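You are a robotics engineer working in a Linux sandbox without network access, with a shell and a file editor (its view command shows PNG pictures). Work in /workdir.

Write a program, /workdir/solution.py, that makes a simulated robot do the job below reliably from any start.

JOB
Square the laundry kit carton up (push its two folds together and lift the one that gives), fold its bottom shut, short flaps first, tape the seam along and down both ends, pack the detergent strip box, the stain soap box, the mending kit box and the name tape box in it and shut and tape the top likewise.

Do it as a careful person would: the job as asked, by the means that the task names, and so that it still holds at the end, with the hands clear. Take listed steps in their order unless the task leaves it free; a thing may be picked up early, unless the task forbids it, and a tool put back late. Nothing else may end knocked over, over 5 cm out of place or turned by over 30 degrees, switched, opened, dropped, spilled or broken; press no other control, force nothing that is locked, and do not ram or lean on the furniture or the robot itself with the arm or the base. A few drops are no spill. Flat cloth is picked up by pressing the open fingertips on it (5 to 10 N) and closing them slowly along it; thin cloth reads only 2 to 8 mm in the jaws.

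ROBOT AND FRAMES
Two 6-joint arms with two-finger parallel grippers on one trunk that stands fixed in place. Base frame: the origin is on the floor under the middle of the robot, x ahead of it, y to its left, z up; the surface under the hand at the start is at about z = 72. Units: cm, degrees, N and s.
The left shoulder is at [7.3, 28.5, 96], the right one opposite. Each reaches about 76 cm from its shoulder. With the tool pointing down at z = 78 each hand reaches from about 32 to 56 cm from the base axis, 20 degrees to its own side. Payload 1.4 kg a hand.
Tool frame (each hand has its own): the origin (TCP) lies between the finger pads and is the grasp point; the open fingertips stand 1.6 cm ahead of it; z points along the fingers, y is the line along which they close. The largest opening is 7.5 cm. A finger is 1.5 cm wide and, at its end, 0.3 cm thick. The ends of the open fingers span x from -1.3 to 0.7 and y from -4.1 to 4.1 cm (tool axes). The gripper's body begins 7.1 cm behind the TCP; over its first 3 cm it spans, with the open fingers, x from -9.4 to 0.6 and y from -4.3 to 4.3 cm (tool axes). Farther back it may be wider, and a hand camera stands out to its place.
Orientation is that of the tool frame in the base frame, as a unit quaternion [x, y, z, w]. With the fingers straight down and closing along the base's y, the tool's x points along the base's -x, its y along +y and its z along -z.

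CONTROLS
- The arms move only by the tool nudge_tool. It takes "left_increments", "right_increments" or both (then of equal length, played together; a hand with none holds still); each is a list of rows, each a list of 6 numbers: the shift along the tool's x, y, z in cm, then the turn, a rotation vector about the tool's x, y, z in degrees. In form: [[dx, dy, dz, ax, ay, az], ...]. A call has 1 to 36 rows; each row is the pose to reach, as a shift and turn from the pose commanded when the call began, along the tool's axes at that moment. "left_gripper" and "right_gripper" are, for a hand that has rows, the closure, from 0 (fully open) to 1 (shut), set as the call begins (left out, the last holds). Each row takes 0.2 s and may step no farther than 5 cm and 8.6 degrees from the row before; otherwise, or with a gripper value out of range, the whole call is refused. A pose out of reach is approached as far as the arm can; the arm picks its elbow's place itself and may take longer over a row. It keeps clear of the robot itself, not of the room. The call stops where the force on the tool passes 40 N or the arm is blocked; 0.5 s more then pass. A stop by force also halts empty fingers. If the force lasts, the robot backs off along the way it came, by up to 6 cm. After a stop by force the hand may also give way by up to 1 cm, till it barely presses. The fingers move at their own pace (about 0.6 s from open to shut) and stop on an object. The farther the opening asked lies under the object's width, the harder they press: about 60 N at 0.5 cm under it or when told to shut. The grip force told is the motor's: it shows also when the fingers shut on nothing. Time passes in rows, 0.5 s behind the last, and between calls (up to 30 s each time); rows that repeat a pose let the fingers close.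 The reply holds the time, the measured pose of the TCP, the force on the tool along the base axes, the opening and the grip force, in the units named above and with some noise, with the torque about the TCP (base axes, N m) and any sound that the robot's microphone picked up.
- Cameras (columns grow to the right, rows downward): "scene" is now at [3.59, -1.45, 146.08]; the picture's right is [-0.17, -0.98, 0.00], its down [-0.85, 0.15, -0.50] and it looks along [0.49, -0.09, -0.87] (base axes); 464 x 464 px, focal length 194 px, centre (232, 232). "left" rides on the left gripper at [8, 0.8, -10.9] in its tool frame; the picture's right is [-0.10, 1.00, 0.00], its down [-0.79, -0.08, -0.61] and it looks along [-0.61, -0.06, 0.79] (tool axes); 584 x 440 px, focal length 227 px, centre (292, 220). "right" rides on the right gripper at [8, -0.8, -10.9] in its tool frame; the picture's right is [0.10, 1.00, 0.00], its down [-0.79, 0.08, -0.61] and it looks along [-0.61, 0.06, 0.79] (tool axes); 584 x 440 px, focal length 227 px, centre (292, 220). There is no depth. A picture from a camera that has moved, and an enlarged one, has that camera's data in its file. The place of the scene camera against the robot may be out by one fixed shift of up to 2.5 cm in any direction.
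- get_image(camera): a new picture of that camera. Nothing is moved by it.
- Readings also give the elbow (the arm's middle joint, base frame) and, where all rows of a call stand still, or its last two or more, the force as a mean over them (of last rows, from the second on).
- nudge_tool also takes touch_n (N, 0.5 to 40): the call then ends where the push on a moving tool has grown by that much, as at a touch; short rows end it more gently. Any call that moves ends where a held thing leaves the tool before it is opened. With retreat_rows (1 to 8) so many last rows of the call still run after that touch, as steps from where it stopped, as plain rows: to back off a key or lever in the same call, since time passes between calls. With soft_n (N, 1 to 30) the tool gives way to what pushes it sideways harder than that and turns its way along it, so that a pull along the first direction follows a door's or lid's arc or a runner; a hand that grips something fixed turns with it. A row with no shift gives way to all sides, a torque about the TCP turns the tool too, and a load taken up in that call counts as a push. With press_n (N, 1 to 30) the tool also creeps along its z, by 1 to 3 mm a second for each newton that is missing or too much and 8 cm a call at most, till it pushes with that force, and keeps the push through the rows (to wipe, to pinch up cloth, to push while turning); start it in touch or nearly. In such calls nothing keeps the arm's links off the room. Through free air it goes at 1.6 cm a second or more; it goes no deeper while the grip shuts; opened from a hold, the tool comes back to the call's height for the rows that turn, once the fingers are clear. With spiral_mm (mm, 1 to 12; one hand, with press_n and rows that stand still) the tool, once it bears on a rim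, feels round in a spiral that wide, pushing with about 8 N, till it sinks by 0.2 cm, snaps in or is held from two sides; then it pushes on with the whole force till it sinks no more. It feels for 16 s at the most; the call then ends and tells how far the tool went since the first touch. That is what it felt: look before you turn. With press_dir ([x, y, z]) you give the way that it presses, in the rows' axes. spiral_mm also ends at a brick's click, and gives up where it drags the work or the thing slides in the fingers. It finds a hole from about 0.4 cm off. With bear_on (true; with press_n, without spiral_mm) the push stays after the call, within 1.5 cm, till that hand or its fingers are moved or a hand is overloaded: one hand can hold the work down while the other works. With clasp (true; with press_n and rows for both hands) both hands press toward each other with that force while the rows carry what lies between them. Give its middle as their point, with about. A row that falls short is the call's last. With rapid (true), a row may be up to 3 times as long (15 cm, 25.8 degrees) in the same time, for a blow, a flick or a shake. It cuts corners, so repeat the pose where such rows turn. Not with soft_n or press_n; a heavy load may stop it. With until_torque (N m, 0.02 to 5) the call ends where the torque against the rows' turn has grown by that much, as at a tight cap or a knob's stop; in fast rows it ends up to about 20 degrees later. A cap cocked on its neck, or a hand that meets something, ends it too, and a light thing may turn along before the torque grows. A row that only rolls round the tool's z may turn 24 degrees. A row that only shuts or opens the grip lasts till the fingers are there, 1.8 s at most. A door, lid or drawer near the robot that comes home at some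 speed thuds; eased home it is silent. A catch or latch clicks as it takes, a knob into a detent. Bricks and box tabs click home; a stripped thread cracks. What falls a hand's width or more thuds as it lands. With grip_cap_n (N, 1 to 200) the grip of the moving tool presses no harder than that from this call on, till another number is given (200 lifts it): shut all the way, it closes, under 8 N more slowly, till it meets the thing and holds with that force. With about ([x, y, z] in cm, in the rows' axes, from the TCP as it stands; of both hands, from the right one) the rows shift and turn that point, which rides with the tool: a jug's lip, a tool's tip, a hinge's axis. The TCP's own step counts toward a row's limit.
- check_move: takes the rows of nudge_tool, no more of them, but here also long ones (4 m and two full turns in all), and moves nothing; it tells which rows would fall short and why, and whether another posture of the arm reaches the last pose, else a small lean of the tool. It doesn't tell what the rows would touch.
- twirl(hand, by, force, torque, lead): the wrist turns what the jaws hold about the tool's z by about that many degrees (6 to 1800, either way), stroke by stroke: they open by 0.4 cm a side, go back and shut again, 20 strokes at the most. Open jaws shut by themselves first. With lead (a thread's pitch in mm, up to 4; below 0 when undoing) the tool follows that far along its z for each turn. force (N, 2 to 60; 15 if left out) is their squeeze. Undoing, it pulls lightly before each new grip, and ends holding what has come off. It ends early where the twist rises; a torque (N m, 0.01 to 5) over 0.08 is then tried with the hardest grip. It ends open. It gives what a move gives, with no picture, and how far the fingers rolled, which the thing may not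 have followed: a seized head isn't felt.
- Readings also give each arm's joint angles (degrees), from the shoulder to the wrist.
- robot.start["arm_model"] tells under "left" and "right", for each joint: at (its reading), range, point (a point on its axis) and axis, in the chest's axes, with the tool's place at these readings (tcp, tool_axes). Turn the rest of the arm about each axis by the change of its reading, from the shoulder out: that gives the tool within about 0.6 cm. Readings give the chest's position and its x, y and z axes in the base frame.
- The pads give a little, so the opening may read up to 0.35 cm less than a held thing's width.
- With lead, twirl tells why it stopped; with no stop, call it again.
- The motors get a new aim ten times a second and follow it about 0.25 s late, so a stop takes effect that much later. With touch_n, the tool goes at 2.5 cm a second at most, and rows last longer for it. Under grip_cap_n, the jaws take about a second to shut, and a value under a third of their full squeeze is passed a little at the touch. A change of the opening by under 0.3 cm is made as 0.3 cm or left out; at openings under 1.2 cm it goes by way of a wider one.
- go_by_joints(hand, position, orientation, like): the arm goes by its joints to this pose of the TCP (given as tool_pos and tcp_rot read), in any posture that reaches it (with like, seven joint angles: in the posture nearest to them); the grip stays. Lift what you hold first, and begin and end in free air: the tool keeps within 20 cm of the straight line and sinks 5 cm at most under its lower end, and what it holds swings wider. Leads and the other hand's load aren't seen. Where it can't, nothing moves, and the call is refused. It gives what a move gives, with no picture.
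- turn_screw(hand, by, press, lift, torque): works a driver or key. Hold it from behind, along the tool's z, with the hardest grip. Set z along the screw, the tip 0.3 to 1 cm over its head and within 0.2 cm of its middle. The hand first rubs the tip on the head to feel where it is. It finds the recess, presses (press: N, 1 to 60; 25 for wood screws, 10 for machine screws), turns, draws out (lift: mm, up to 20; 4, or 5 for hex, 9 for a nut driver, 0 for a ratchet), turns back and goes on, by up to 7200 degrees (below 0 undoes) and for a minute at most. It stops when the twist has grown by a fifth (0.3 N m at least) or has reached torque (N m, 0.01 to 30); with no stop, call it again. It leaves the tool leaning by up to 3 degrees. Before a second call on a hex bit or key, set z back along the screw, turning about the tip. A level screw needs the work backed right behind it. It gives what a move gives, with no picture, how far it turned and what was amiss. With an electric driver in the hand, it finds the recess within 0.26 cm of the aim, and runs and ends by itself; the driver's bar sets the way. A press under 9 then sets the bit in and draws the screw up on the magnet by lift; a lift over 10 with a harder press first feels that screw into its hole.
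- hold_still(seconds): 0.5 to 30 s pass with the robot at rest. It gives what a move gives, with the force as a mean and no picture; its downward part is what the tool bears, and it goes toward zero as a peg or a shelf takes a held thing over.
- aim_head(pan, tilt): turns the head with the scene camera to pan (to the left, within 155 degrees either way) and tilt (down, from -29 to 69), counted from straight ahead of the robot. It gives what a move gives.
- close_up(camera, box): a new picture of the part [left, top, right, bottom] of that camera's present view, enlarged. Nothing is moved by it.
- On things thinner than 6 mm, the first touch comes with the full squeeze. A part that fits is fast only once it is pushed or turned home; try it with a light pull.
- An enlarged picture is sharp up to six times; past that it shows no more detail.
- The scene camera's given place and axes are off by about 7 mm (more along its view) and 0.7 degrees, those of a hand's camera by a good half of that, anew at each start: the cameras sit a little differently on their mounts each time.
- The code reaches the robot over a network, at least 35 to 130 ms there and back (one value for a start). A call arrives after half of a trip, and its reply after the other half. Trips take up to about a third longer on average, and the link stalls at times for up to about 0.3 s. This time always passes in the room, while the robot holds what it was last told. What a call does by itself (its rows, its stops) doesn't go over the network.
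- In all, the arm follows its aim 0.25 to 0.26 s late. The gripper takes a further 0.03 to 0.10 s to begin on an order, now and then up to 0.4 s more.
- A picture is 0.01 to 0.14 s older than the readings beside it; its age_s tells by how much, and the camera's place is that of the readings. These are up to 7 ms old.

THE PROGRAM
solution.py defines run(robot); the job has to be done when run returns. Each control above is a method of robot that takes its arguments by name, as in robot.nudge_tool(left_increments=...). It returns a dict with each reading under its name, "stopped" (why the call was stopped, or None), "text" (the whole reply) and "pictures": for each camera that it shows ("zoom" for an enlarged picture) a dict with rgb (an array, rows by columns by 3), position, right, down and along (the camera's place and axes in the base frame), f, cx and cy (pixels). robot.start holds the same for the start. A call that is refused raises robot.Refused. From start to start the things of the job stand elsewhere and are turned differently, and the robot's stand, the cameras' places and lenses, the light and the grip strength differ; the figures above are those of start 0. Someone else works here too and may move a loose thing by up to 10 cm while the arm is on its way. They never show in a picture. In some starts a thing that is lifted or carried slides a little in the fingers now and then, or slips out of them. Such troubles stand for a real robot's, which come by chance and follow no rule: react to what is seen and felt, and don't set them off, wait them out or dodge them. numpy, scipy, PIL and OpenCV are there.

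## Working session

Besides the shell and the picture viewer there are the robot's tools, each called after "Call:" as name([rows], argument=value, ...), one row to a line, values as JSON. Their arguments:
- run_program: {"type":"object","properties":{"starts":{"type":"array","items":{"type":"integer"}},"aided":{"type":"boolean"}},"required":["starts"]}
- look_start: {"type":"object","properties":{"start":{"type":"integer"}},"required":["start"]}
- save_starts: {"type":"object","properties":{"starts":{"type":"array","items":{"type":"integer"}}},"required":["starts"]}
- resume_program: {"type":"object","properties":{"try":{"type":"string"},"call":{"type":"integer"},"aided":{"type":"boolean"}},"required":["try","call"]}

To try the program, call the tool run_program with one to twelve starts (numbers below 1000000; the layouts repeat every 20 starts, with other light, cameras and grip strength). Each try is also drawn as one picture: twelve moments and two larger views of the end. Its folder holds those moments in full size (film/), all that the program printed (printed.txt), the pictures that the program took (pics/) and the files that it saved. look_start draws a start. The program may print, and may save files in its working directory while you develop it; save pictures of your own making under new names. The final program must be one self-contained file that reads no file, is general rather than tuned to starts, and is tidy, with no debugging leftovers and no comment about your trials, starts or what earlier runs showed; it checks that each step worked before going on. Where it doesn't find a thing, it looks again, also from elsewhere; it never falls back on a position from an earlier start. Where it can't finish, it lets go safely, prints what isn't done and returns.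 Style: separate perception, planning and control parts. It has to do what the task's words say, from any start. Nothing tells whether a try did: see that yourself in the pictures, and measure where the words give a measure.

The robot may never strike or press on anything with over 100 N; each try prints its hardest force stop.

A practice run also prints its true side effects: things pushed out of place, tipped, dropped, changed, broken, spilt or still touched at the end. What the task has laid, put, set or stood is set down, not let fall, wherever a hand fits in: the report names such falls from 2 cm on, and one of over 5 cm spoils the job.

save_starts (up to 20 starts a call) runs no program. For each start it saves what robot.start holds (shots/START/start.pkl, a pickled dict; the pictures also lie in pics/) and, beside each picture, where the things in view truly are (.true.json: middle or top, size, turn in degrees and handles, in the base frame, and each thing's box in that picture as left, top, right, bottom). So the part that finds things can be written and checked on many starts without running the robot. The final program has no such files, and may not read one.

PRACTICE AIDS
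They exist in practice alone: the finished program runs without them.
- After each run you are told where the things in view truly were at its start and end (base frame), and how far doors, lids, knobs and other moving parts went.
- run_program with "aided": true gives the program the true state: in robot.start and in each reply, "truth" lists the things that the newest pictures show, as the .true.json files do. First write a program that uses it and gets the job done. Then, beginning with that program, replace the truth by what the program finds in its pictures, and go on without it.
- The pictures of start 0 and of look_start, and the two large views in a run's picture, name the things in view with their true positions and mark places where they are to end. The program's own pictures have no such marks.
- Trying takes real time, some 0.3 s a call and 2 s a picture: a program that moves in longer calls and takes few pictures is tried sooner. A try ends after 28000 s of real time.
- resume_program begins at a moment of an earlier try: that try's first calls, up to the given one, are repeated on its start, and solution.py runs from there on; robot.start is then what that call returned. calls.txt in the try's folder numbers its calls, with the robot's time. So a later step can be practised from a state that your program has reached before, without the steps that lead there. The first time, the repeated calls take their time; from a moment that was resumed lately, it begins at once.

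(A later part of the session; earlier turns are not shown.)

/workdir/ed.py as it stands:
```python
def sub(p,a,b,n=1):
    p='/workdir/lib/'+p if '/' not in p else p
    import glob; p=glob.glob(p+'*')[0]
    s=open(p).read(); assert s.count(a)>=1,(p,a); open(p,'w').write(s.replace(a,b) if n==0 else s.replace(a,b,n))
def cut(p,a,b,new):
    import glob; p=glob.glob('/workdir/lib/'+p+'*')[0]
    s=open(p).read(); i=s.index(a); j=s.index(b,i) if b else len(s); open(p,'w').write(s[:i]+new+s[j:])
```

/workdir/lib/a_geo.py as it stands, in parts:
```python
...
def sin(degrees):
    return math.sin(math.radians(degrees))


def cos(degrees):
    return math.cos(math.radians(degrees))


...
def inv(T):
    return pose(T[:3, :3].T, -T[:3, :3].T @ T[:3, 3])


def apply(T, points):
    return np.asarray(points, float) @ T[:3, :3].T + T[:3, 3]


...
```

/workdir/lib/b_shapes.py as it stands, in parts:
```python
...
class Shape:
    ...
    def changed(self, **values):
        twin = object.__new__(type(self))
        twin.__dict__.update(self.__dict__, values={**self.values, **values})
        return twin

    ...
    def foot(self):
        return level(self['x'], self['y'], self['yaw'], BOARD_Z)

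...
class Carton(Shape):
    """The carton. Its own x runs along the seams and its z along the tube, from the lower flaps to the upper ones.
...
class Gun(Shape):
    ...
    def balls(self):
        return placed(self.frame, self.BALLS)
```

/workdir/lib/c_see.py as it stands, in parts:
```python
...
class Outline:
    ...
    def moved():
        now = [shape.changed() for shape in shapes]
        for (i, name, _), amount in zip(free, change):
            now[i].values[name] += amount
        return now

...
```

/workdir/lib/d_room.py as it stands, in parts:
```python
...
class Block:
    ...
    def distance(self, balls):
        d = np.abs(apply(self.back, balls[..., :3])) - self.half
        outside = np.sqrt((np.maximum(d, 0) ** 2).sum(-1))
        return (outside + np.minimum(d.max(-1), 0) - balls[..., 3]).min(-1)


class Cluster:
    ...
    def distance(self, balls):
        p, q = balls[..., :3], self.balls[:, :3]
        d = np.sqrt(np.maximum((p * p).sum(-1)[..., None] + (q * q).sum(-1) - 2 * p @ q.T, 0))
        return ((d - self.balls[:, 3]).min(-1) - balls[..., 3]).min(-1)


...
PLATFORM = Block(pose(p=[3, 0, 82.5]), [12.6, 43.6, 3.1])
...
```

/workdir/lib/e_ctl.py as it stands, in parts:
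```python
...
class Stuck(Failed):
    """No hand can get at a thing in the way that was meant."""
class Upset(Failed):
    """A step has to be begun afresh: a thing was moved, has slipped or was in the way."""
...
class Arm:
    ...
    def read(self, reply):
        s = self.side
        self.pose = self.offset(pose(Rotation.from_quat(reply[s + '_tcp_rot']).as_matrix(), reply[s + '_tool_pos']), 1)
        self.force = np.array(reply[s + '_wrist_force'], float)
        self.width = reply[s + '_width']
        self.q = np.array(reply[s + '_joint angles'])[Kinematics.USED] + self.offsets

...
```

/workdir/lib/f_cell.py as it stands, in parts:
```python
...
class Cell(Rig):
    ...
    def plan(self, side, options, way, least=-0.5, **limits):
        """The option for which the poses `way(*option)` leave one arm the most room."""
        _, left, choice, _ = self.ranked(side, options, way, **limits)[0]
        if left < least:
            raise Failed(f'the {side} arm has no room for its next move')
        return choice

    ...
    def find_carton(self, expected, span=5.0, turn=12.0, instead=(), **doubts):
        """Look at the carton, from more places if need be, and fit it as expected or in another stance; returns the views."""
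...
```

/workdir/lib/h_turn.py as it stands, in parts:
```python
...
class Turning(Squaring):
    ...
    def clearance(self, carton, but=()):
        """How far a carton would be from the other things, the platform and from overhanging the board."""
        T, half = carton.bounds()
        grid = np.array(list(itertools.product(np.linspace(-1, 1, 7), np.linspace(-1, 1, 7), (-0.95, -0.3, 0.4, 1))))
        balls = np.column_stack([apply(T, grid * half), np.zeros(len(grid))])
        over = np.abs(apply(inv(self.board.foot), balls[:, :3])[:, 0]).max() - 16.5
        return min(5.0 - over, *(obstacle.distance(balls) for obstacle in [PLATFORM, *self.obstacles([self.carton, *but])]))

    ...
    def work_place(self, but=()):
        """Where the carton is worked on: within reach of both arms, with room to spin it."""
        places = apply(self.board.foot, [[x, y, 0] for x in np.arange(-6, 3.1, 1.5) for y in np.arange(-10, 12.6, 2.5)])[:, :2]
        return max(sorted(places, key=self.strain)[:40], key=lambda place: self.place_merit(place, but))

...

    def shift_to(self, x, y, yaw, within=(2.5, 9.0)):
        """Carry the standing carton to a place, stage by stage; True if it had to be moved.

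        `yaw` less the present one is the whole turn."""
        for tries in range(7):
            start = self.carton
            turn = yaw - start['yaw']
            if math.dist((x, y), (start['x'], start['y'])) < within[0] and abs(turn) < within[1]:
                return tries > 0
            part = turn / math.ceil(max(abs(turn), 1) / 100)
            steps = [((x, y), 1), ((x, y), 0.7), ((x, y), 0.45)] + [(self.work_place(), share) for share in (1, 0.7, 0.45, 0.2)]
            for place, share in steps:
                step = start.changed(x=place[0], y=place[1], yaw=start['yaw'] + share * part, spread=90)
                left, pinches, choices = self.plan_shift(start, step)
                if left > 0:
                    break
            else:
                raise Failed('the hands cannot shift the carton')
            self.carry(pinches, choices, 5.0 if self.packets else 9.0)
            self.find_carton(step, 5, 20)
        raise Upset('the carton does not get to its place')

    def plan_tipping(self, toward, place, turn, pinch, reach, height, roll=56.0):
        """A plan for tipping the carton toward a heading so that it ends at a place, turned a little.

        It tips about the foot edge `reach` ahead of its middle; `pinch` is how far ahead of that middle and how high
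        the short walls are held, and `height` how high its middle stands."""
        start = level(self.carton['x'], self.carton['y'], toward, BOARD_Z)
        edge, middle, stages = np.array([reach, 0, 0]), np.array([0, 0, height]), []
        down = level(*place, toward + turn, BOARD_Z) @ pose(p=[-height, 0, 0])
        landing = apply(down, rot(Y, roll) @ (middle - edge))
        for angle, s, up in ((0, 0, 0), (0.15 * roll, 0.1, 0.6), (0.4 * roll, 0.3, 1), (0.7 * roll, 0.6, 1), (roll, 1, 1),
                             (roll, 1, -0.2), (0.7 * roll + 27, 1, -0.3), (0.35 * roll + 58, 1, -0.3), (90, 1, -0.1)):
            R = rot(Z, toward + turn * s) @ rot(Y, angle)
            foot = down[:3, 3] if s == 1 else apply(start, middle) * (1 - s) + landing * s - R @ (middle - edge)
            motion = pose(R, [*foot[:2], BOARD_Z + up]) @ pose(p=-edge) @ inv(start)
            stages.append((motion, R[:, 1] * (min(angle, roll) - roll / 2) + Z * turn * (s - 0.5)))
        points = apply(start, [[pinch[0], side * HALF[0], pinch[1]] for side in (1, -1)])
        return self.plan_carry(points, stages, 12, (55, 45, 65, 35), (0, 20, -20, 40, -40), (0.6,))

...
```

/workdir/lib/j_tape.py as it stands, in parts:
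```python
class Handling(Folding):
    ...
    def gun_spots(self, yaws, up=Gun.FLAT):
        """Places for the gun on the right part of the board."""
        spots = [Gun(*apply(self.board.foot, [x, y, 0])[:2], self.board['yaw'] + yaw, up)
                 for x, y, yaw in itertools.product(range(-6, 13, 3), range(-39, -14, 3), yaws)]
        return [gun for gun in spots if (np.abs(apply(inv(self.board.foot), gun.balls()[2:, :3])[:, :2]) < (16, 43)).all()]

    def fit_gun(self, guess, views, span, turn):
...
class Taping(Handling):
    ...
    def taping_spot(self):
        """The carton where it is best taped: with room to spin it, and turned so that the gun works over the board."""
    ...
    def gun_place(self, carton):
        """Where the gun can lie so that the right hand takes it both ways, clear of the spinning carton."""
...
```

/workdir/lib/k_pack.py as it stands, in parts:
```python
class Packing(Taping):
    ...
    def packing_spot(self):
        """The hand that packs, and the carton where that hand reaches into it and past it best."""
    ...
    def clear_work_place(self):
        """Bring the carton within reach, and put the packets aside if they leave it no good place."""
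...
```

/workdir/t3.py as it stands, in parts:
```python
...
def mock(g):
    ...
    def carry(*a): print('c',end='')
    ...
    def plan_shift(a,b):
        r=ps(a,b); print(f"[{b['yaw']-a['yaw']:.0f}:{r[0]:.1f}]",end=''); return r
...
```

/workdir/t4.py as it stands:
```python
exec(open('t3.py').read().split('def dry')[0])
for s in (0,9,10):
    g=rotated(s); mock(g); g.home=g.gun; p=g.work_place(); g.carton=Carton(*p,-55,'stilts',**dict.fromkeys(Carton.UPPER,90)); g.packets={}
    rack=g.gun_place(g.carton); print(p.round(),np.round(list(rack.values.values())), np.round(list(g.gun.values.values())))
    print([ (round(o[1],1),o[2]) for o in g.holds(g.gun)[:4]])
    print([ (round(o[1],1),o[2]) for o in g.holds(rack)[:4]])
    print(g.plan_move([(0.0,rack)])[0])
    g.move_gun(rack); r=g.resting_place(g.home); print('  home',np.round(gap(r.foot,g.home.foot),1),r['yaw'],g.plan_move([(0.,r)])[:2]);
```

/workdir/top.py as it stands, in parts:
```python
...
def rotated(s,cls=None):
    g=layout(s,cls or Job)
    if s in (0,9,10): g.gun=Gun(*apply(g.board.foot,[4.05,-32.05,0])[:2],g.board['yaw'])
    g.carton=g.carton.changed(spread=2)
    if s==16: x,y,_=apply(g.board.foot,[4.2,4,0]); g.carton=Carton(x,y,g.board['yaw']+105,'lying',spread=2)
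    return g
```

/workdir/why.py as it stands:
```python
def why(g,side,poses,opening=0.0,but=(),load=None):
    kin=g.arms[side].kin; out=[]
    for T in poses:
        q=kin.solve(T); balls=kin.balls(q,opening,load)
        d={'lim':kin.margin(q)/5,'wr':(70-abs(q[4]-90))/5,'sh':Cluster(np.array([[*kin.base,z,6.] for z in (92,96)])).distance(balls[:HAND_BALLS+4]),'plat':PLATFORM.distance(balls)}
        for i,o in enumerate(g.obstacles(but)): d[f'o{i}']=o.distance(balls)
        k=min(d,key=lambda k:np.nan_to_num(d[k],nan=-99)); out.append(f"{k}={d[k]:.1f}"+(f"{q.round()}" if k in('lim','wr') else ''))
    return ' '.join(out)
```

```bash
cd /workdir; cat > e1.py <<'E'
from ed import *
sub('j_',"""        return [gun for gun in spots if (np.abs(apply(inv(self.board.foot), gun.balls()[2:, :3])[:, :2]) < (16, 43)).all()]""",
"""        return [gun for gun in spots if (np.abs(apply(inv(self.board.foot), gun.balls()[2:, :3])[:, :2]) < (16, 43)).all()
                and PLATFORM.distance(gun.balls() + [0, 0, 6, 0]) > 1.5]""")
E
python3 e1.py; sed -i 's/g.plan_move(\[(0.,r)\])\[:2\]/round(g.plan_move([(0.,r)])[0],1),g.plan_move([(0.,r)])[1][0][:3,2:].round(1).tolist()/' t4.py; python3 t4.py | grep -v "^\[(" | cut -c1-200 | head -40
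```

```text
[ 34. -15.] [ 24. -45.  41.   0.   0.] [  8. -53. -47.   0.   0.]
-0.3220857978912903
  gun (0, 0, 1) [  8. -53. -47.   0.   0.] -0.3 0 [ 24. -45.  41.   0.   0.] [0 0 1]
  home [ 1.2 19. ] -27.999999999999996 0.3 [[-0.3, -9.5], [0.0, -2.6], [-0.9, 3.8]]
[ 35. -15.] [ 26. -45.  43.   0.   0.] [ 11. -54. -45.   0.   0.]
0.8602562270730432
  gun (0, 0, 1) [ 11. -54. -45.   0.   0.] 0.9 0 [ 26. -45.  43.   0.   0.] [0 0 1]
  home [ 1.2 19. ] -25.999999999999996 1.5 [[-0.3, -9.5], [-0.0, -2.6], [-0.9, 3.8]]
[ 35. -17.] [ 27. -44.  44.   0.   0.] [ 12. -53. -44.   0.   0.]
0.08865758297070903
  gun (0, 0, 1) [ 12. -53. -44.   0.   0.] 0.1 0 [ 27. -44.  44.   0.   0.] [0 0 1]
  home [ 1.2 19. ] -24.999999999999996 0.8 [[-0.3, -9.5], [-0.0, -2.6], [-0.9, 3.8]]
```

```bash
cd /workdir; cat > e1.py <<'E'
from ed import *
cut('h_',"    def shift_to(self","    def plan_tipping(",'''    def plan_stage(self, x, y, turn):
        """The carton after the next stage on its way to a place and through a turn, and the plan for that stage."""
        start, plans = self.carton, []
        here, middle = start.foot[:2, 3], self.work_place()
        stages = [((x, y), share) for share in (1, 0.7, 0.45)] + [(middle, share) for share in (1, 0.7, 0.45, 0.2)]
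        if math.dist(here, middle) > 3:
            stages += [(place, share) for place in ((x, y), middle, (here + middle) / 2) for share in (0, -0.25, 0.3)]
        for self.margin, least in ((0.0, 0.0), (-3.0, -0.4)):
            for place, share in stages:
                step = start.changed(x=place[0], y=place[1], yaw=start['yaw'] + share * turn, spread=90)
                plans.append((*self.plan_shift(start, step), step, self.margin))
                if plans[-1][0] > least:
                    return plans[-1][1:4]
        left, pinches, choices, step, self.margin = max(plans, key=lambda plan: plan[0] + 0.3 * plan[4])
        if left < -1.5:
            self.margin = 0.0
            raise Stuck('the hands cannot shift the carton')
        return pinches, choices, step

    def shift_to(self, x, y, yaw, within=(2.5, 9.0)):
        """Carry the standing carton to a place, stage by stage; `yaw` less the present one is the whole turn."""
        for _ in range(7):
            turn = yaw - self.carton['yaw']
            if math.dist((x, y), self.carton.foot[:2, 3]) < within[0] and abs(turn) < within[1]:
                return
            pinches, choices, step = self.plan_stage(x, y, turn / math.ceil(max(abs(turn), 1) / 100))
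            self.carry(pinches, choices, 5.0 if self.packets else 9.0)
            self.margin = 0.0
            self.find_carton(step, 5, 20)
        raise Upset('the carton does not get to its place')

''')
E
python3 e1.py; grep -n "shift_to" lib/[a-m]*.py | grep -v "def " | cut -c1-170; cat > t7.py <<'E'
exec(open('t3.py').read().split('def dry')[0])
import io,contextlib
from multiprocessing import Pool
def one(s):
    chance=np.random.default_rng(s); out=[]
    g=rotated(s); mock(g); g.home=g.gun
    with contextlib.redirect_stdout(io.StringIO()):
        g.clear_work_place(); p=g.work_place()
        g.carton=Carton(*p,-19,'stilts',**dict.fromkeys(Carton.UPPER,90)); spot=g.taping_spot(); g.gun=g.gun_place(spot)
        g.carton=Carton(*p,0,'upright'); side,sp=g.packing_spot()
    for name,c in (('tape',spot),('pack',sp),('pack',sp),('tape2',Carton(spot['x'],spot['y'],spot['yaw'],'upright',**dict.fromkeys(Carton.UPPER,75)))):
        for _ in range(30):
            a=chance.uniform(0,360); d=chance.uniform(5,10); g.carton=c.changed(x=c['x']+d*cos(a),y=c['y']+d*sin(a),yaw=c['yaw']+chance.uniform(-35,35))
            if g.clearance(g.carton)>0.5: break
        b=io.StringIO(); m=g.carton
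        with contextlib.redirect_stdout(b):
            try: g.shift_to(c['x'],c['y'],c['yaw']); r='ok'
            except (Failed) as e: r='FAIL '+str(e)[:20]
        t=b.getvalue(); v=[float(x) for x in re.findall(r':(-?[\d.]+)\]c',t)]
        if r!='ok' or t.count('[')>3: out.append(f"{s} {name} {apply(inv(g.board.foot),m.foot[:3,3])[:2].round()} {m['yaw']:.0f} {r} plans={t.count('[')} carries={t.count('c')} best={max(float(x) for x in re.findall(r':(-?[0-9.]+)]',t))} {v}")
    return out
with Pool(os.cpu_count()) as P:
    for o in P.map(one,range(20)):
        for l in o: print(l)
E
nproc; time OMP_NUM_THREADS=1 python3 t7.py 2>&1 | tail -40
```

```text
lib/h_turn.py:169:                self.shift_to(*place, self.carton['yaw'] + wrapped(heading(self.leftward(place)) - self.carton['yaw'], 180), (5, 15))
lib/i_flaps.py:186:            if self.shift_to(*place, self.carton['yaw'] - off + np.clip(off, -8, 6), (3.5 if attempt else 5 + 2 * packed, 12)) and (packed or attempt):
lib/j_tape.py:329:            self.shift_to(spot['x'], spot['y'], yaw)
lib/k_pack.py:226:        self.shift_to(spot['x'], spot['y'], self.carton['yaw'] + wrapped(spot['yaw'] - self.carton['yaw'], 180), (3.5, 10))
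lib/m_job.py:90:        self.persist(self.shift_to, spot['x'], spot['y'], self.carton['yaw'] + wrapped(spot['yaw'] - self.carton['yaw'], 180))
2
0 pack [8. 4.] -69 FAIL the hands cannot shi plans=32 carries=0 best=-3.0 []
0 pack [5. 0.] -60 ok plans=54 carries=3 best=0.6 [-1.5, 0.6, 0.2]
1 pack [-4. 20.] -55 ok plans=40 carries=3 best=2.4 [-2.4, 0.4, 2.4]
4 tape [5. 4.] -33 ok plans=4 carries=2 best=2.9 [2.9, 1.1]
5 pack [-1.  7.] -59 ok plans=4 carries=2 best=3.9 [0.1, 3.9]
8 pack [2. 3.] -56 ok plans=13 carries=3 best=4.0 [0.2, 2.5, 4.0]
9 tape [ 2. 12.] -51 FAIL the hands cannot shi plans=32 carries=0 best=-2.0 []
9 pack [-2. 10.] -59 ok plans=23 carries=2 best=2.4 [-0.2, 2.4]
9 pack [-5. -7.] -51 FAIL the hands cannot shi plans=32 carries=0 best=-4.1 []
real	3m34.057s
user	6m56.697s
sys	0m0.422s
```

```bash
cd /workdir; cat > e1.py <<'E'
from ed import *
sub('h_','''stage by stage; `yaw` less the present one is the whole turn."""
        for _ in range(7):''','''stage by stage; True if it had to be moved.

        `yaw` less the present one is the whole turn."""
        for tries in range(7):''')
sub('h_',"""abs(turn) < within[1]:
                return
""","""abs(turn) < within[1]:
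                return tries > 0
""")
E
python3 e1.py; sed -n 1,72p lib/i_flaps.py; sed -n 168,199p lib/i_flaps.py; grep -n "^def scan" -A14 lib/c_see.py
```

```text
class Folding(Turning):
    """Folding the upper flaps of the standing carton shut, each hand from its own side of the seam."""
    # A fingertip's ways: how far out from the middle and how high over the rim, the tool's lean and the push in N.
    FLARE = ((8.3, 10.0, 36), (8.6, 5.8, 36), (12.0, 5.6, 35), (14.2, 4.8, 33), (15.5, 3.7, 31), (12.5, 6.0, 34), (12.0, 11.0, 36))
    SPLAY = ((7.3, 5.7, 42), (9.0, 5.2, 42), (10.2, 4.6, 42), (6.5, 6.0, 42), (6.5, 11.0, 42))
    SHORT = ((11.2, 5.7, 35), (9.7, 5.2, 33), (8.2, 4.3, 31), (7.0, 2.9, 28), (6.3, 1.2, 26),
             (6.6, -2.0, 22, -1), (7.3, -3.4, 18, -2), (8.3, -4.1, 15, -3), (9.0, -4.5, 13, -4), (9.5, -4.7, 12, -5))
    LONG = ((13.2, 11.0, 34), (12.5, 6.3, 28), (8.8, 6.0, 26), (7.4, 5.5, 28), (6.0, 4.9, 32), (4.6, 4.2, 38), (3.4, 2.8, 44), (2.9, 0.6, 46))

    def seam(self, carton=None):
        """A frame in the middle of the carton's rim, x along the seam and away from the robot."""
        carton = carton or self.carton
        return level(carton['x'], carton['y'], wrapped(carton['yaw'] + 20, 180) - 20, BOARD_Z + carton.rim)

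    def plan_flaps(self, options, steps, at, touch=(), sides=('left', 'right')):
        """For each hand, what gives its poses for some steps; `at(arm, *choice, *step)` is a hand's pose."""
        arms = [self.arms[side] for side in sides]
        tasks = [(options, lambda *c, arm=arm: [at(arm, *c, *step[:3]) for step in steps]) for arm in arms]
        if len(arms) == 2:
            choices = self.plan_both(*tasks, but=[self.carton], touch=touch)
        else:
            choices = [self.plan(*sides, *tasks[0], -2.0, but=[self.carton], avoid=[Cluster(self.other(*sides).balls())])]
        return [lambda *steps, arm=arm, c=c: [at(arm, *c, *step) for step in steps] for arm, c in zip(arms, choices)]

    def plan_shorts(self, steps):
        S, (T, half) = self.seam(), self.carton.changed(**{'long+': -12, 'long-': -12}).parts()
        squaring = np.clip(0.17 * (90 - self.carton['spread']), -2.5, 2.5)

        def at(arm, yaw, tilt, out, height, lean, push=0.0, down=0.0):
            R, (out, height) = rot(Y, tilt * arm.way) @ tool_down(-arm.way * yaw, lean), (np.resize(v, 2)[int(arm.way < 0)] for v in (out, height))
            tip = [-arm.way * out, arm.way * np.interp(height, (-3.5, 1, 4.5, 5.7), (2.8, 0, squaring, squaring - 0.8)), height - 0.4]
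            return arm.kin.straining(S @ tip_at(R, tip), push * arm.way * S[:3, 0] - down * Z)

        return self.plan_flaps(variants((85, 72, 98, 60), (0, 7, -7, 14)), steps, at, [Block(T[i], half[i]) for i in (5, 7)])

    def over_long(self, arm, yaw, along, out, height, lean, push=0.0, down=0.0):
        S = self.seam()
        T = S @ tip_at(tool_down(-arm.way * yaw, lean), [along, arm.way * out, height])
        return arm.kin.straining(T, -push * arm.way * S[:3, 1] - down * Z)

    def plan_longs(self, middle):
        return self.plan_flaps(variants((80, 65, 95, 50), middle * np.array([1, 0.5, 0])), self.LONG, self.over_long)

    def plan_splay(self, steps):
        """Pulling the long walls apart along a diagonal takes the shear out of a limp tube."""
        spread = self.carton['spread']
        skew = self.carton.limp * (np.clip(0.9 + 0.33 * (spread - 90), 0.2, 3.4) + 7.5 * cos(spread))
        return self.plan_flaps(variants((80, 65, 95, 50)), steps, lambda arm, yaw, *step: self.over_long(arm, yaw, -arm.way * skew, *step))

    def approach(self, left, right, steps):
        """Bring both fingertips over the carton and down to where they begin their push."""
        self.go_both(*left(steps[0]), *right(steps[0]), 0.0)
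        self.confirm(self.carton)
        self.move(*left(steps[1]), *right(steps[1]), speed=8)

    def flare(self, plan, steps, seconds):
        """Bend two opposite flaps outward."""
        left, right = plan(steps)
        self.approach(left, right, steps)
        self.march(left(*steps[2:5]), right(*steps[2:5]))
        self.wait(seconds)
        self.move(left(*steps[5:]), right(*steps[5:]), speed=8)

    def flare_longs(self):
        """Take the long flaps out of the short ones' way."""
        leaning = np.clip(max(self.carton['long+'], self.carton['long-']), 0, 40)
        out, height = min(4.4, HALF[1] - FLAP * sin(leaning) - 1.2), FLAP * cos(leaning) - 1.7
        self.flare(self.plan_splay, ((out, 10.5, 42), (out, height, 42)) + self.SPLAY, 3)
        self.carton = self.carton.changed(**{'long+': -12, 'long-': -12})

                carton = scan(carton, name, np.arange(-45, 92, 5), views, part, self.board)
            for part, name in ((4, 'short+'), (6, 'short-')) if min(carton['long+'], carton['long-']) < 35 else ():
                carton, shut = scan(carton, name, np.arange(105, -75, -5), views, part, self.board), carton.changed(**{name: 90})
                if carton[name] > 80 or (short > 80 and quality(shut, views, 0.35, parts=[part]) > 0.8):
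                    carton = shut
            free = [name for name in Carton.UPPER if name[0] == 'l' or carton[name] < 70] + ['spread'] * int(carton.stance == 'stilts' and long < 20)
            carton, rating = fitted(carton, views, 1.5, 5, self.loose([self.carton]), **dict.fromkeys(free, 6))
        self.carton = carton
        if rating < 0.5:
            self.find_carton(carton, **dict.fromkeys(free, 6))

    def fold_shut(self, packed):
        """Fold the short flaps and then the long ones."""
        place = self.work_place()
        if packed:
            self.find_flaps(-28, -15)
        for attempt in range(5):
            off = wrapped(self.carton['yaw'] + 19, 180)
            if self.shift_to(*place, self.carton['yaw'] - off + np.clip(off, -8, 6), (3.5 if attempt else 5 + 2 * packed, 12)) and (packed or attempt):
                self.find_flaps(self.carton['short+'], self.carton['long+'])
            for again in range(3):
                if self.carton['spread'] > 94 or max(self.carton['long+'], self.carton['long-']) > -4 or (attempt and not again):
                    self.flare_longs()
                    self.find_flaps(self.carton['short+'], -18)
            self.find_flaps(90 if self.fold_shorts(packed) else 0, -12)
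            raised = [side for side, name in self.ends().items() if self.carton[name] <= 80] or ['right'] * packed
            if len(raised) < 2 and min(self.carton['short+'], self.carton['short-']) > 50:
                self.find_flaps(90, 52 if self.fold_longs(*raised or [None]) else 0)
                if min(self.carton['long+'], self.carton['long-']) > 35:
                    return
            self.upsets += 1
        raise Failed('the flaps do not fold shut')
306:def scan(shape, name, values, views, part=None, board=None):
307-    """The shape with that value of one parameter which the views bear out best; it may be judged by one part alone."""
308-    tries = [shape.changed(**{name: value}) for value in values]
309-    sums = [agreement(each, views, 0.35, spacing=1.0, parts=part and [part]) for each in tries]
310-    merit = np.array([total[0] - 0.4 * count[0] for total, count in sums])
311-    if part:
312-        merit -= sum(unexplained(tries, part, view, board) for view in views)
313-    return tries[int(np.argmax(merit))]
314-
315-
316-def taped(lid, views):
317-    """For points along the far part of a shut lid's seam: whether they are seen, and a band unlike the card on them."""
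318-    points = np.array([[[x, y, PLY] for y in (-0.9, 0.9, -5.8, -4.6, 4.6, 5.8)] for x in np.linspace(5.4, 10.2, 9)])
319-    seen, banded = np.zeros((2, len(points)), bool)
320-    for view in views:
```

```bash
cd /workdir && ls && wc -l lib/*.py && cat mkj && ls runs | tail -5
```

```text
cam.pkl
dev
dry.py
e1.py
ed.py
hits.pkl
lib
lib_bak10
lib_bak11
lib_bak12
lib_bak13
lib_bak14
lib_bak15
lib_bak16
lib_bak17
lib_bak18
lib_bak19
lib_bak20
mk
mk.sh
mkj
mont.py
off.py
pics
runs
sh.py
shots
solution.py
start0
t.py
t1.py
t2.py
t3.py
t4.py
t5.py
t6.py
t7.py
t_az.py
t_cam.py
t_cam2.py
t_cam3.py
t_first.py
t_fl.py
t_flat.py
t_gun.py
t_place.py
t_route.py
t_sh.py
t_spot.py
t_su.py
t_things.py
t_yaw.py
top.py
tr.py
v
why.py
   248 lib/a_geo.py
   176 lib/b_shapes.py
   344 lib/c_see.py
   158 lib/d_room.py
   157 lib/dbg.py
   214 lib/e_ctl.py
   326 lib/f_cell.py
   267 lib/g_square.py
   247 lib/h_turn.py
   199 lib/i_flaps.py
   336 lib/j_tape.py
   246 lib/k_pack.py
   112 lib/m_job.py
    31 lib/x1.py
     9 lib/x2.py
     6 lib/x3.py
     2 lib/x4.py
  3078 total
#!/bin/bash
cd /workdir; ./mk a_ b_ c_ d_ e_ f_ g_ h_ i_ j_ k_ m_ dbg ${1:-x4}
137_start31
137_start33
137_start38
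137_start39
138_start1
```

```bash
cd /workdir && cat lib/m_job.py lib/k_pack.py
```

```text
# ======================================================================================
# The job
# ======================================================================================

class Job(Packing):
    """The steps in their order, each begun afresh after an upset."""

    def __init__(self, robot):
        super().__init__(robot)
        self.home = None
        self.steps = [('find the things', self.begin),
                      ('clear a place to work', self.clear_work_place),
                      ('square the carton up', self.square_up),
                      ('stand it on its top flaps', self.stand),
                      ('fold the bottom shut', lambda: self.fold_shut(False)),
                      ('tape the bottom', self.tape),
                      ('turn the carton over', lambda: self.turn_over(self.work_place())),
                      ('pack the four boxes', self.fill),
                      ('fold the top shut', lambda: self.fold_shut(True)),
                      ('tape the top', self.tape),
                      ('put the tape gun back', self.finish)]

    def persist(self, step, *arguments):
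        upsets = 0
        for attempt in range(12):
            self.upsets = upsets
            try:
                if attempt:
                    self.let_go()
                    self.find_again()
                return step(*arguments)
            except Upset as upset:
                print(f'{upset}; trying again')
                upsets += not isinstance(upset, Slip)
            if upsets == 6:
                break
        raise Failed('it went wrong too often')

    def let_go(self):
        """Lift the hands, and put what they hold back where they took it."""
        self.move(*(shifted(arm.pose, 5 * Z * (arm.busy or arm.held is not None)) for arm in self.arms.values()), speed=8)
        self.margin = max(self.margin, 0.0)
        for arm in self.arms.values():
            arm.busy, arm.astray = False, True
        for side, arm in self.arms.items():
            thing = arm.held
            if thing is not None and arm.load is not None:
                try:
                    self.lay_gun(thing) if isinstance(thing, Gun) else self.set_down(side, thing)
                except Upset as upset:
                    print(upset)
            if arm.held is not None:
                below = (arm.pose @ inv(arm.hold))[:, 3]
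                if isinstance(thing, Gun):
                    self.gun = Gun(*below[:2], thing['yaw'], Gun.ON_BACK)
                else:
                    self.packets[thing.name] = thing.changed(x=below[0], y=below[1])
                self.release(side, OPEN, arm.aim)

    def find_again(self):
        if self.carton.stance == 'lying' and not self.carton['short+']:
            self.find_tube(self.carton, 10, 20)
        else:
            self.find_carton(self.carton, 8, 20)

    def begin(self):
        self.survey()
        self.home = self.gun.changed()

    def stand(self):
        if self.carton['spread'] < 80:
            self.square_up()
        self.stand_up(self.work_place())

    def tape(self):
        spot = self.taping_spot()
        rack = self.gun_place(spot)
        if self.carton.stance == 'upright':
            rack = self.gun.changed()
        yaw = self.carton['yaw'] + wrapped(spot['yaw'] - self.carton['yaw'], 180)
        print('  tape', round(spot['x']), round(spot['y']), spot['yaw'], np.round(self.taping_room(spot)[0], 1), np.round(list(rack.values.values())))
        for turn in (0, -180):
            self.persist(self.tape_end, spot, yaw + turn, rack)

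    def fill(self):
        side, spot = self.packing_spot()
        print('  fill', side, round(spot['x']), round(spot['y']), spot['yaw'])
        self.persist(self.shift_to, spot['x'], spot['y'], self.carton['yaw'] + wrapped(spot['yaw'] - self.carton['yaw'], 180))
        if self.carton['short+'] > -15:
            self.persist(self.open_wide)
        for name in Packet.KINDS:
            if name in self.packets:
                self.persist(self.pack, name, side, spot)

    def finish(self):
        place = self.resting_place(self.home)
        self.move_gun(place, min(12.0, 27 - gap(place.frame, self.home.frame)[1]))
        self.find_carton(self.carton)
        points = np.vstack([thing.corners() for thing in self.loose()])
        for side in self.arms:
            self.make_way(side, np.column_stack([points, np.zeros(len(points))]), 11)

    def work(self):
        try:
            while self.steps:
                self.persist(self.steps[0][1])
                del self.steps[0]
        except Failed as failure:
            print(f'Stopped: {failure}. Not done: ' + '; '.join(name for name, _ in self.steps) + '.')
            self.let_go()


class Packing(Taping):
    """Putting the packets into the carton: two rows and two layers, toward its far end."""
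    FLOOR, SQUEEZE = 0.76, 14.0
    SLOTS = {'detergent strip box': (3.9, 0.0), 'stain soap box': (-4.0, 0.0),  # aside of the seam, and over the floor
             'mending kit box': (3.0, 2.8), 'name tape box': (-3.0, 3.0)}

    @staticmethod
    def hand_on(packet, off, lean, tilt=0.0):
        """The hand's pose in a packet's frame, its fingertips `off` ahead of the middle."""
        return tip_at(tool_down(0, lean, tilt), [off, 0, max(0.65, 2 * packet.half[2] - 1.9) + 0.7 * packet.half[1] * sin(abs(tilt))])

    @classmethod
    def hand_over(cls, packet, hold, up):
        """The hand's pose on its way down to a packet, which is as slanted as the hand is tilted."""
        return packet.foot @ shifted(cls.hand_on(packet, *hold), rot(X, hold[2]) @ Z * up)

    @staticmethod
    def gape(packet):
        return min(OPEN, 2 * packet.half[1] + 2.2)

    def picks(self, side, packet, leans, tilts, stiff=0.1):
        """The ranked ways (flip, off, lean, tilt) for a hand to take a packet; `stiff` is the cost of a degree of tilt."""
        def way(flip, *hold):
            return [self.hand_over(packet.changed(yaw=packet['yaw'] + flip), hold, up) for up in (0, 3, 6)]

        options = [(abs(off) * 0.2 + abs(tilt) * stiff, (flip, off, lean, tilt))
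                   for flip, off, lean, tilt in itertools.product((0, 180), (0, 1.3, -1.3, -2.6), leans, tilts)]
        return self.ranked(side, options, way, self.gape(packet), but=[packet])

    def stowing(self, carton, packet, off, lean, tilt, along):
        """The hand's poses from over the carton down to the packet's place in it."""
        aside, layer = self.SLOTS[packet.name]
        S, floor = shifted(self.seam(carton), -carton.rim * Z), self.FLOOR + layer
        way = []
        for share, height, pitch in ((0.3, 19.3, 10), (0.3, 14.5, 3), (0.5, 10.5, 0), (1, floor + 3.8, 0), (1, floor, 0)):
            R = rot(X, math.copysign(tilt, aside)) @ rot(Y, -pitch)
            lift = packet.half[1] * sin(tilt) + packet.half[0] * sin(pitch)
            way.append(S @ pose(R, [along, aside * share, height + lift]) @ self.hand_on(packet, off, lean))
        return way

    def stows(self, side, carton, packet):
        """The ranked ways (off, lean, tilt, along) for a hand to put a packet in."""
        T, half = carton.parts()
        options = [(0.25 * abs(along - 2.3) + 0.03 * tilt, (off, lean, tilt, along)) for off, lean, tilt, along in
                   itertools.product((0, 1.3, -1.3, -2.6), (0, 6, 12, 18, 24), (8, 13, 18), np.arange(1.4, 4.0, 0.8))]
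        return self.ranked(side, options, lambda *c: self.stowing(carton, packet, *c), 2 * packet.half[1] + 0.3, but=[self.carton, packet],
                           touch=[Block(T[i], half[i]) for i in range(8)])

    def plan_packing(self, side, packet):
        """The merit, the room left, and a pick and a stow that go together."""
        best = {}
        for stow in self.stows(side, self.carton, packet)[::-1]:
            best[stow[2][:2]] = stow
        pairs = [(min(pick[1] + 1, stow[1]) + 0.3 * (pick[0] + stow[0]) - 0.08 * abs(pick[2][2] - lean), min(pick[1], stow[1]), pick[2], stow[2])
                 for pick in self.picks(side, packet, range(-6, 34, 6), (0, 7, -7))
                 for (off, lean), stow in best.items() if off == pick[2][1] and abs(pick[2][2] - lean) <= 12]
        return max(pairs, key=lambda pair: pair[0])

    def packer(self, middle):
        """The hand that is nearer to the packets and to the carton's place."""
        places = np.array([middle] + [packet.foot[:2, 3] for packet in self.packets.values()])
        return min(self.arms, key=lambda side: np.linalg.norm(places - self.arms[side].kin.base, axis=1).sum())

    def packing_spot(self):
        """The hand that packs, and the carton where that hand reaches into it and past it best."""
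        middle, plans = self.work_place(), []
        flared = self.carton.changed(**dict(zip(Carton.UPPER, (-28, -15) * 2)))
        side = self.packer(middle)
        if side == 'left':
            places = [(middle[0] + x, middle[1] + y, yaw) for x, y, yaw in itertools.product((-1, 1.5), (3, 0, 6), (-28, -34, -22))]
        else:
            places = [(*apply(self.board.foot, [-1.5, y, 0])[:2], self.board['yaw'] + turn) for y in (0.5, 2) for turn in (6, 12)]
        for x, y, yaw in places:
            spot = flared.changed(x=x, y=y, yaw=yaw)
            rooms = [self.stows(side, spot, Packet(0, 0, 0, name))[0][1] for name in list(Packet.KINDS)[:2]]
            plans.append((min(*rooms, 2.0) + min(self.clearance(spot), 3.0) - 0.001 * len(plans), side, spot))
        return max(plans, key=lambda plan: plan[0])[1:]

    def find_packet(self, name):
        """Find a packet near where it was last known, whichever side of it is up; None if it is not there."""
        last, views = self.packets[name], []
        others = self.loose([last])
        for attempt in range(4):
            side = min(self.arms, key=lambda side: np.linalg.norm(self.arms[side].kin.base - last.foot[:2, 3]) + 8 * (side == 'right'))
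            points = apply(last.foot, CORNERS * (last.half + np.array([1, 1, 0]) * (5 + 4 * attempt)))
            taken = [view.posture for view in views if view.camera == side]
            fresh = self.look_from(side, points, unlike=taken, near=22 + 4 * attempt, far=36 + 5 * attempt), self.overview(points, 6 + 5 * attempt)
            views, fits = views[-2:] + [view for view in fresh if view is not None], []
            for up in (2, 1, 0):
                fits.append(fitted(Packet(last['x'], last['y'], last['yaw'], name, up), views, 12 + 7 * attempt, 90, others))
                if fits[0][1] > 0.62:
                    break
            found, rating = max(fits, key=lambda fit: fit[1])
            if rating > 0.55 - 0.05 * attempt:
                self.packets[name] = found
                return found
        return None

    def lies_inside(self, side, name):
        """Whether a hand's camera, held over the carton, sees a packet's colour through its opening."""
        S = self.seam()
        options = variants((15, 25, 5, 35), (2, 0, 4), (11, 9.5, 13))

        def over(lean, along, up):
            return [S @ tip_at(tool_down(0, lean), [along, 0, up])]

        self.go(side, *over(*self.plan(side, options, over, -1.5, opening=OPEN, but=[self.carton])), OPEN, hold=2)
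        view = self.view(side)
        opening = view.project(apply(S, [[x, y, 0] for x in np.arange(-10, 10, 0.3) for y in np.arange(-6.6, 6.7, 0.3)]))
        print('  inside', *[f'{100 * view.look_up(view.colour((c,)) * view.clear, opening).mean():.1f}' for _, c in Packet.KINDS.values()])
        return view.look_up(view.colour(Packet.KINDS[name][1:]) * view.clear, opening).mean() > 0.012

    def topple_packet(self, packet):
        """Push a packet that stands on edge over onto its face, toward where there is room."""
        def crowded(toward):
            landing = np.array([[*apply(packet.foot, [0, toward * packet.half[1:].sum(), 1]), packet.half[2]]])
            return max(0.0, 1 - min(other.distance(landing) for other in self.obstacles([packet])))

        self.topple(packet, packet.half[1], 2 * packet.half[2] - 1.0, crowded)

    def clear_work_place(self):
        """Bring the carton within reach, and put the packets aside if they leave it no good place."""
        if self.carton['spread'] < 10 and self.bring_out():
            for name, packet in list(self.packets.items()):
                if self.crowding(packet, [Block(*self.carton.bounds())]):
                    self.find_packet(name)
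        place = self.work_place(self.packets.values())
        if self.place_merit(self.work_place()) > self.place_merit(place, self.packets.values()) - 1.5:
            return
        for name in 2 * list(self.packets)[::-1]:
            if Block(*self.packets[name].bounds()).distance(np.array([[*place, BOARD_Z + 1, 14.0]])) < 0 and self.find_packet(name):
                with contextlib.suppress(Stuck):
                    self.relay(self.packets[name], self.packer(place), place)

    def take(self, side, packet, flip, *hold):
        """Grip a packet gently and lift it."""
        arm, packet = self.arms[side], packet.changed(yaw=packet['yaw'] + flip)
        T, self.packets[packet.name] = self.hand_over(packet, hold, 0), packet
        up = self.hand_over(packet, hold, 1)[:3, 3] - T[:3, 3]
        self.go(side, shifted(T, 5.5 * up), self.gape(packet))
        self.confirm(packet)
        self.servo(**{side: shifted(T, 3.2 * up)}, tries=1, speed=8)
        self.move(**{side: shifted(arm.aim, -3.2 * up)}, speed=2.5, touch_n=7)
        if arm.tip[2] - apply(T, TIP)[2] < 0.9:
            self.move(**{side: arm.aim}, grip={side: 0.0}, grip_cap_n=self.SQUEEZE, hold=7)
        if abs(arm.width - 2 * packet.half[1]) > 0.7:
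            self.release(side, OPEN, shifted(T, 7 * up))
            raise Upset(f'the {packet.name} was not gripped')
        centres = np.linspace(-1, 1, 3)[:, None] * (packet.half[0] - packet.half[1], 0, 0) + packet.half * Z
        arm.held, arm.hold = self.packets.pop(packet.name), inv(packet.foot) @ T
        arm.load = placed(inv(arm.hold), np.column_stack([centres, np.full(3, packet.half[1] + 0.5)]))
        self.move(**{side: shifted(arm.aim, 5 * up)}, speed=8)

    def set_down(self, side, packet):
        T = packet.foot @ self.arms[side].hold
        self.go(side, shifted(T, 4 * Z), speed=18)
        self.move(**{side: shifted(T, -1.5 * Z)}, speed=2.5, touch_n=5)
        self.packets[packet.name] = packet
        self.release(side, self.gape(packet), shifted(self.arms[side].aim, 6 * Z))

    def stow(self, side, packet, choice, short_of):
        """Lower the held packet to its place, or at most `short_of` cm short of it, and let go."""
        arm, way = self.arms[side], self.stowing(self.carton, packet, *choice)
        self.go(side, way[0], speed=18)
        self.confirm(self.carton)
        self.servo(**{side: way[1]}, tries=1, speed=6)
        lag = arm.aim[:3, 3] - arm.pose[:3, 3]
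        self.move(**{side: [shifted(T, lag) for T in way[2:-1] + [shifted(way[-1], -0.8 * Z)]]}, speed=2.5, touch_n=6)
        depth = arm.pose[2, 3] - way[-1][2, 3]
        print('  stow', np.array(choice), 'depth', round(depth, 1))
        rising = [T for T in way[::-1] if T[2, 3] > arm.pose[2, 3] + 1] or [way[0]]
        if depth > short_of:
            self.move(**{side: rising}, speed=8)
            raise Upset(f'something in the carton is in the way of the {packet.name}')
        self.packets[packet.name] = packet.changed(x=self.carton['x'], y=self.carton['y'])
        self.release(side, min(OPEN, arm.width + 1.0), rising)

    def free_spots(self, packet, avoid):
        """Places (cost, packet) on the board to put a packet down, off the gun's end of it."""
        spots = [packet.changed(x=x, y=y, yaw=yaw) for yaw in range(-90, 91, 30) for x, y, _ in
                 apply(self.board.foot, [[x, y, 0] for x in range(-12, 13, 2) for y in range(-12, 41, 2)])]
        outline = (CORNERS[1::2, None] * packet.half * np.array([[1, 1, 1], [0, 1, 1], [0.5, 0, 1]])).reshape(-1, 3)
        balls = np.array([np.column_stack([apply(spot.foot, outline), np.zeros(len(outline))]) for spot in spots])
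        free = np.min([thing.distance(balls) for thing in self.obstacles([packet]) + avoid], 0)
        return [(0.01 * math.dist(spot.foot[:2, 3], packet.foot[:2, 3]) + max(0.0, 3.5 - space), (spot,))
                for spot, space in zip(spots, free) if space > 1.0]

    def relay(self, packet, packer, away_from=None):
        """Move a packet to where the packing hand takes it better, or off a place where the carton will spin."""
        if packet.up != 2:
            return self.topple_packet(packet)
        picks = {(side, option[2][0], option[2][2] // 12): option for side in self.arms
                 for option in self.picks(side, packet, range(-12, 48, 6), (0, 8, -8), 0.05)[::-1] if option[1] > -0.6}
        spinning = [] if away_from is None else [Cluster(np.array([[*away_from, BOARD_Z + 1, 13.5]]))]

        def awkward(there):
            arm = there.foot[:2, 3] - self.arms[packer].kin.base
            return (abs(np.linalg.norm(arm) - 42) + 0.08 * abs(wrapped(there['yaw'] - heading(arm), 180))
                    + 1.5 * self.crowding(there, self.bodies([packet]) + spinning) + max(0.0, self.farthest(there) - 17))

        if not picks:
            self.packets[packet.name] = self.shove(packet, awkward, (3, 6))
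            return

        def merits(side, spots, *hold):
            T = self.hand_on(packet, *hold)
            ranked = self.ranked(side, spots, lambda spot: [spot.foot @ T, shifted(spot.foot @ T, 5 * Z)], self.gape(packet), but=[packet])
            return {spot: merit for merit, _, (spot,), _ in ranked}

        spots = self.free_spots(packet, spinning)
        handy, plans = merits(packer, spots, -1.3, 18), []
        if away_from is not None:
            handy = {spot: 16 - 0.25 * math.dist(spot.foot[:2, 3], self.arms[packer].kin.base) for spot in handy}
        for (side, *_), (merit, _, pick, _) in picks.items():
            for spot, put in merits(side, spots, *pick[1:]).items():
                plans.append((min(merit, put, handy[spot]) + 0.2 * (merit + put) + 0.7 * (side == packer), side, pick, spot))
        best, side, pick, spot = max(plans, key=lambda plan: plan[0])
        print('  relay', packet.name[:5], side, round(best, 1), pick, np.round(list(spot.values.values())))
        self.take(side, packet, *pick)
        self.set_down(side, spot)

    def pack(self, name, side, spot):
        """Find a packet, bring it nearer if need be, and put it in the carton."""
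        self.shift_to(spot['x'], spot['y'], self.carton['yaw'] + wrapped(spot['yaw'] - self.carton['yaw'], 180), (3.5, 10))
        for attempt in range(8):
            near = math.dist(self.packets[name].foot[:2, 3], self.carton.foot[:2, 3]) < 18
            inside = near and self.lies_inside(side, name)
            packet = None if inside else self.find_packet(name)
            if packet is None:
                if not (inside or self.lies_inside(side, name)):
                    raise Failed(f'the {name} is not found')
                del self.packets[name]
                return
            if packet.up != 2:
                self.topple_packet(packet)
                continue
            _, left, pick, stow = self.plan_packing(side, packet)
            print('  pack', name[:5], round(left, 1), pick)
            if left < -0.3 and attempt < 2 or left < -1.5:
                self.relay(packet, side)
            else:
                self.take(side, packet, *pick)
                self.stow(side, packet, stow, min(1.9 + 0.9 * self.upsets, 3.7))
        raise Failed(f'the {name} is not packed')
```

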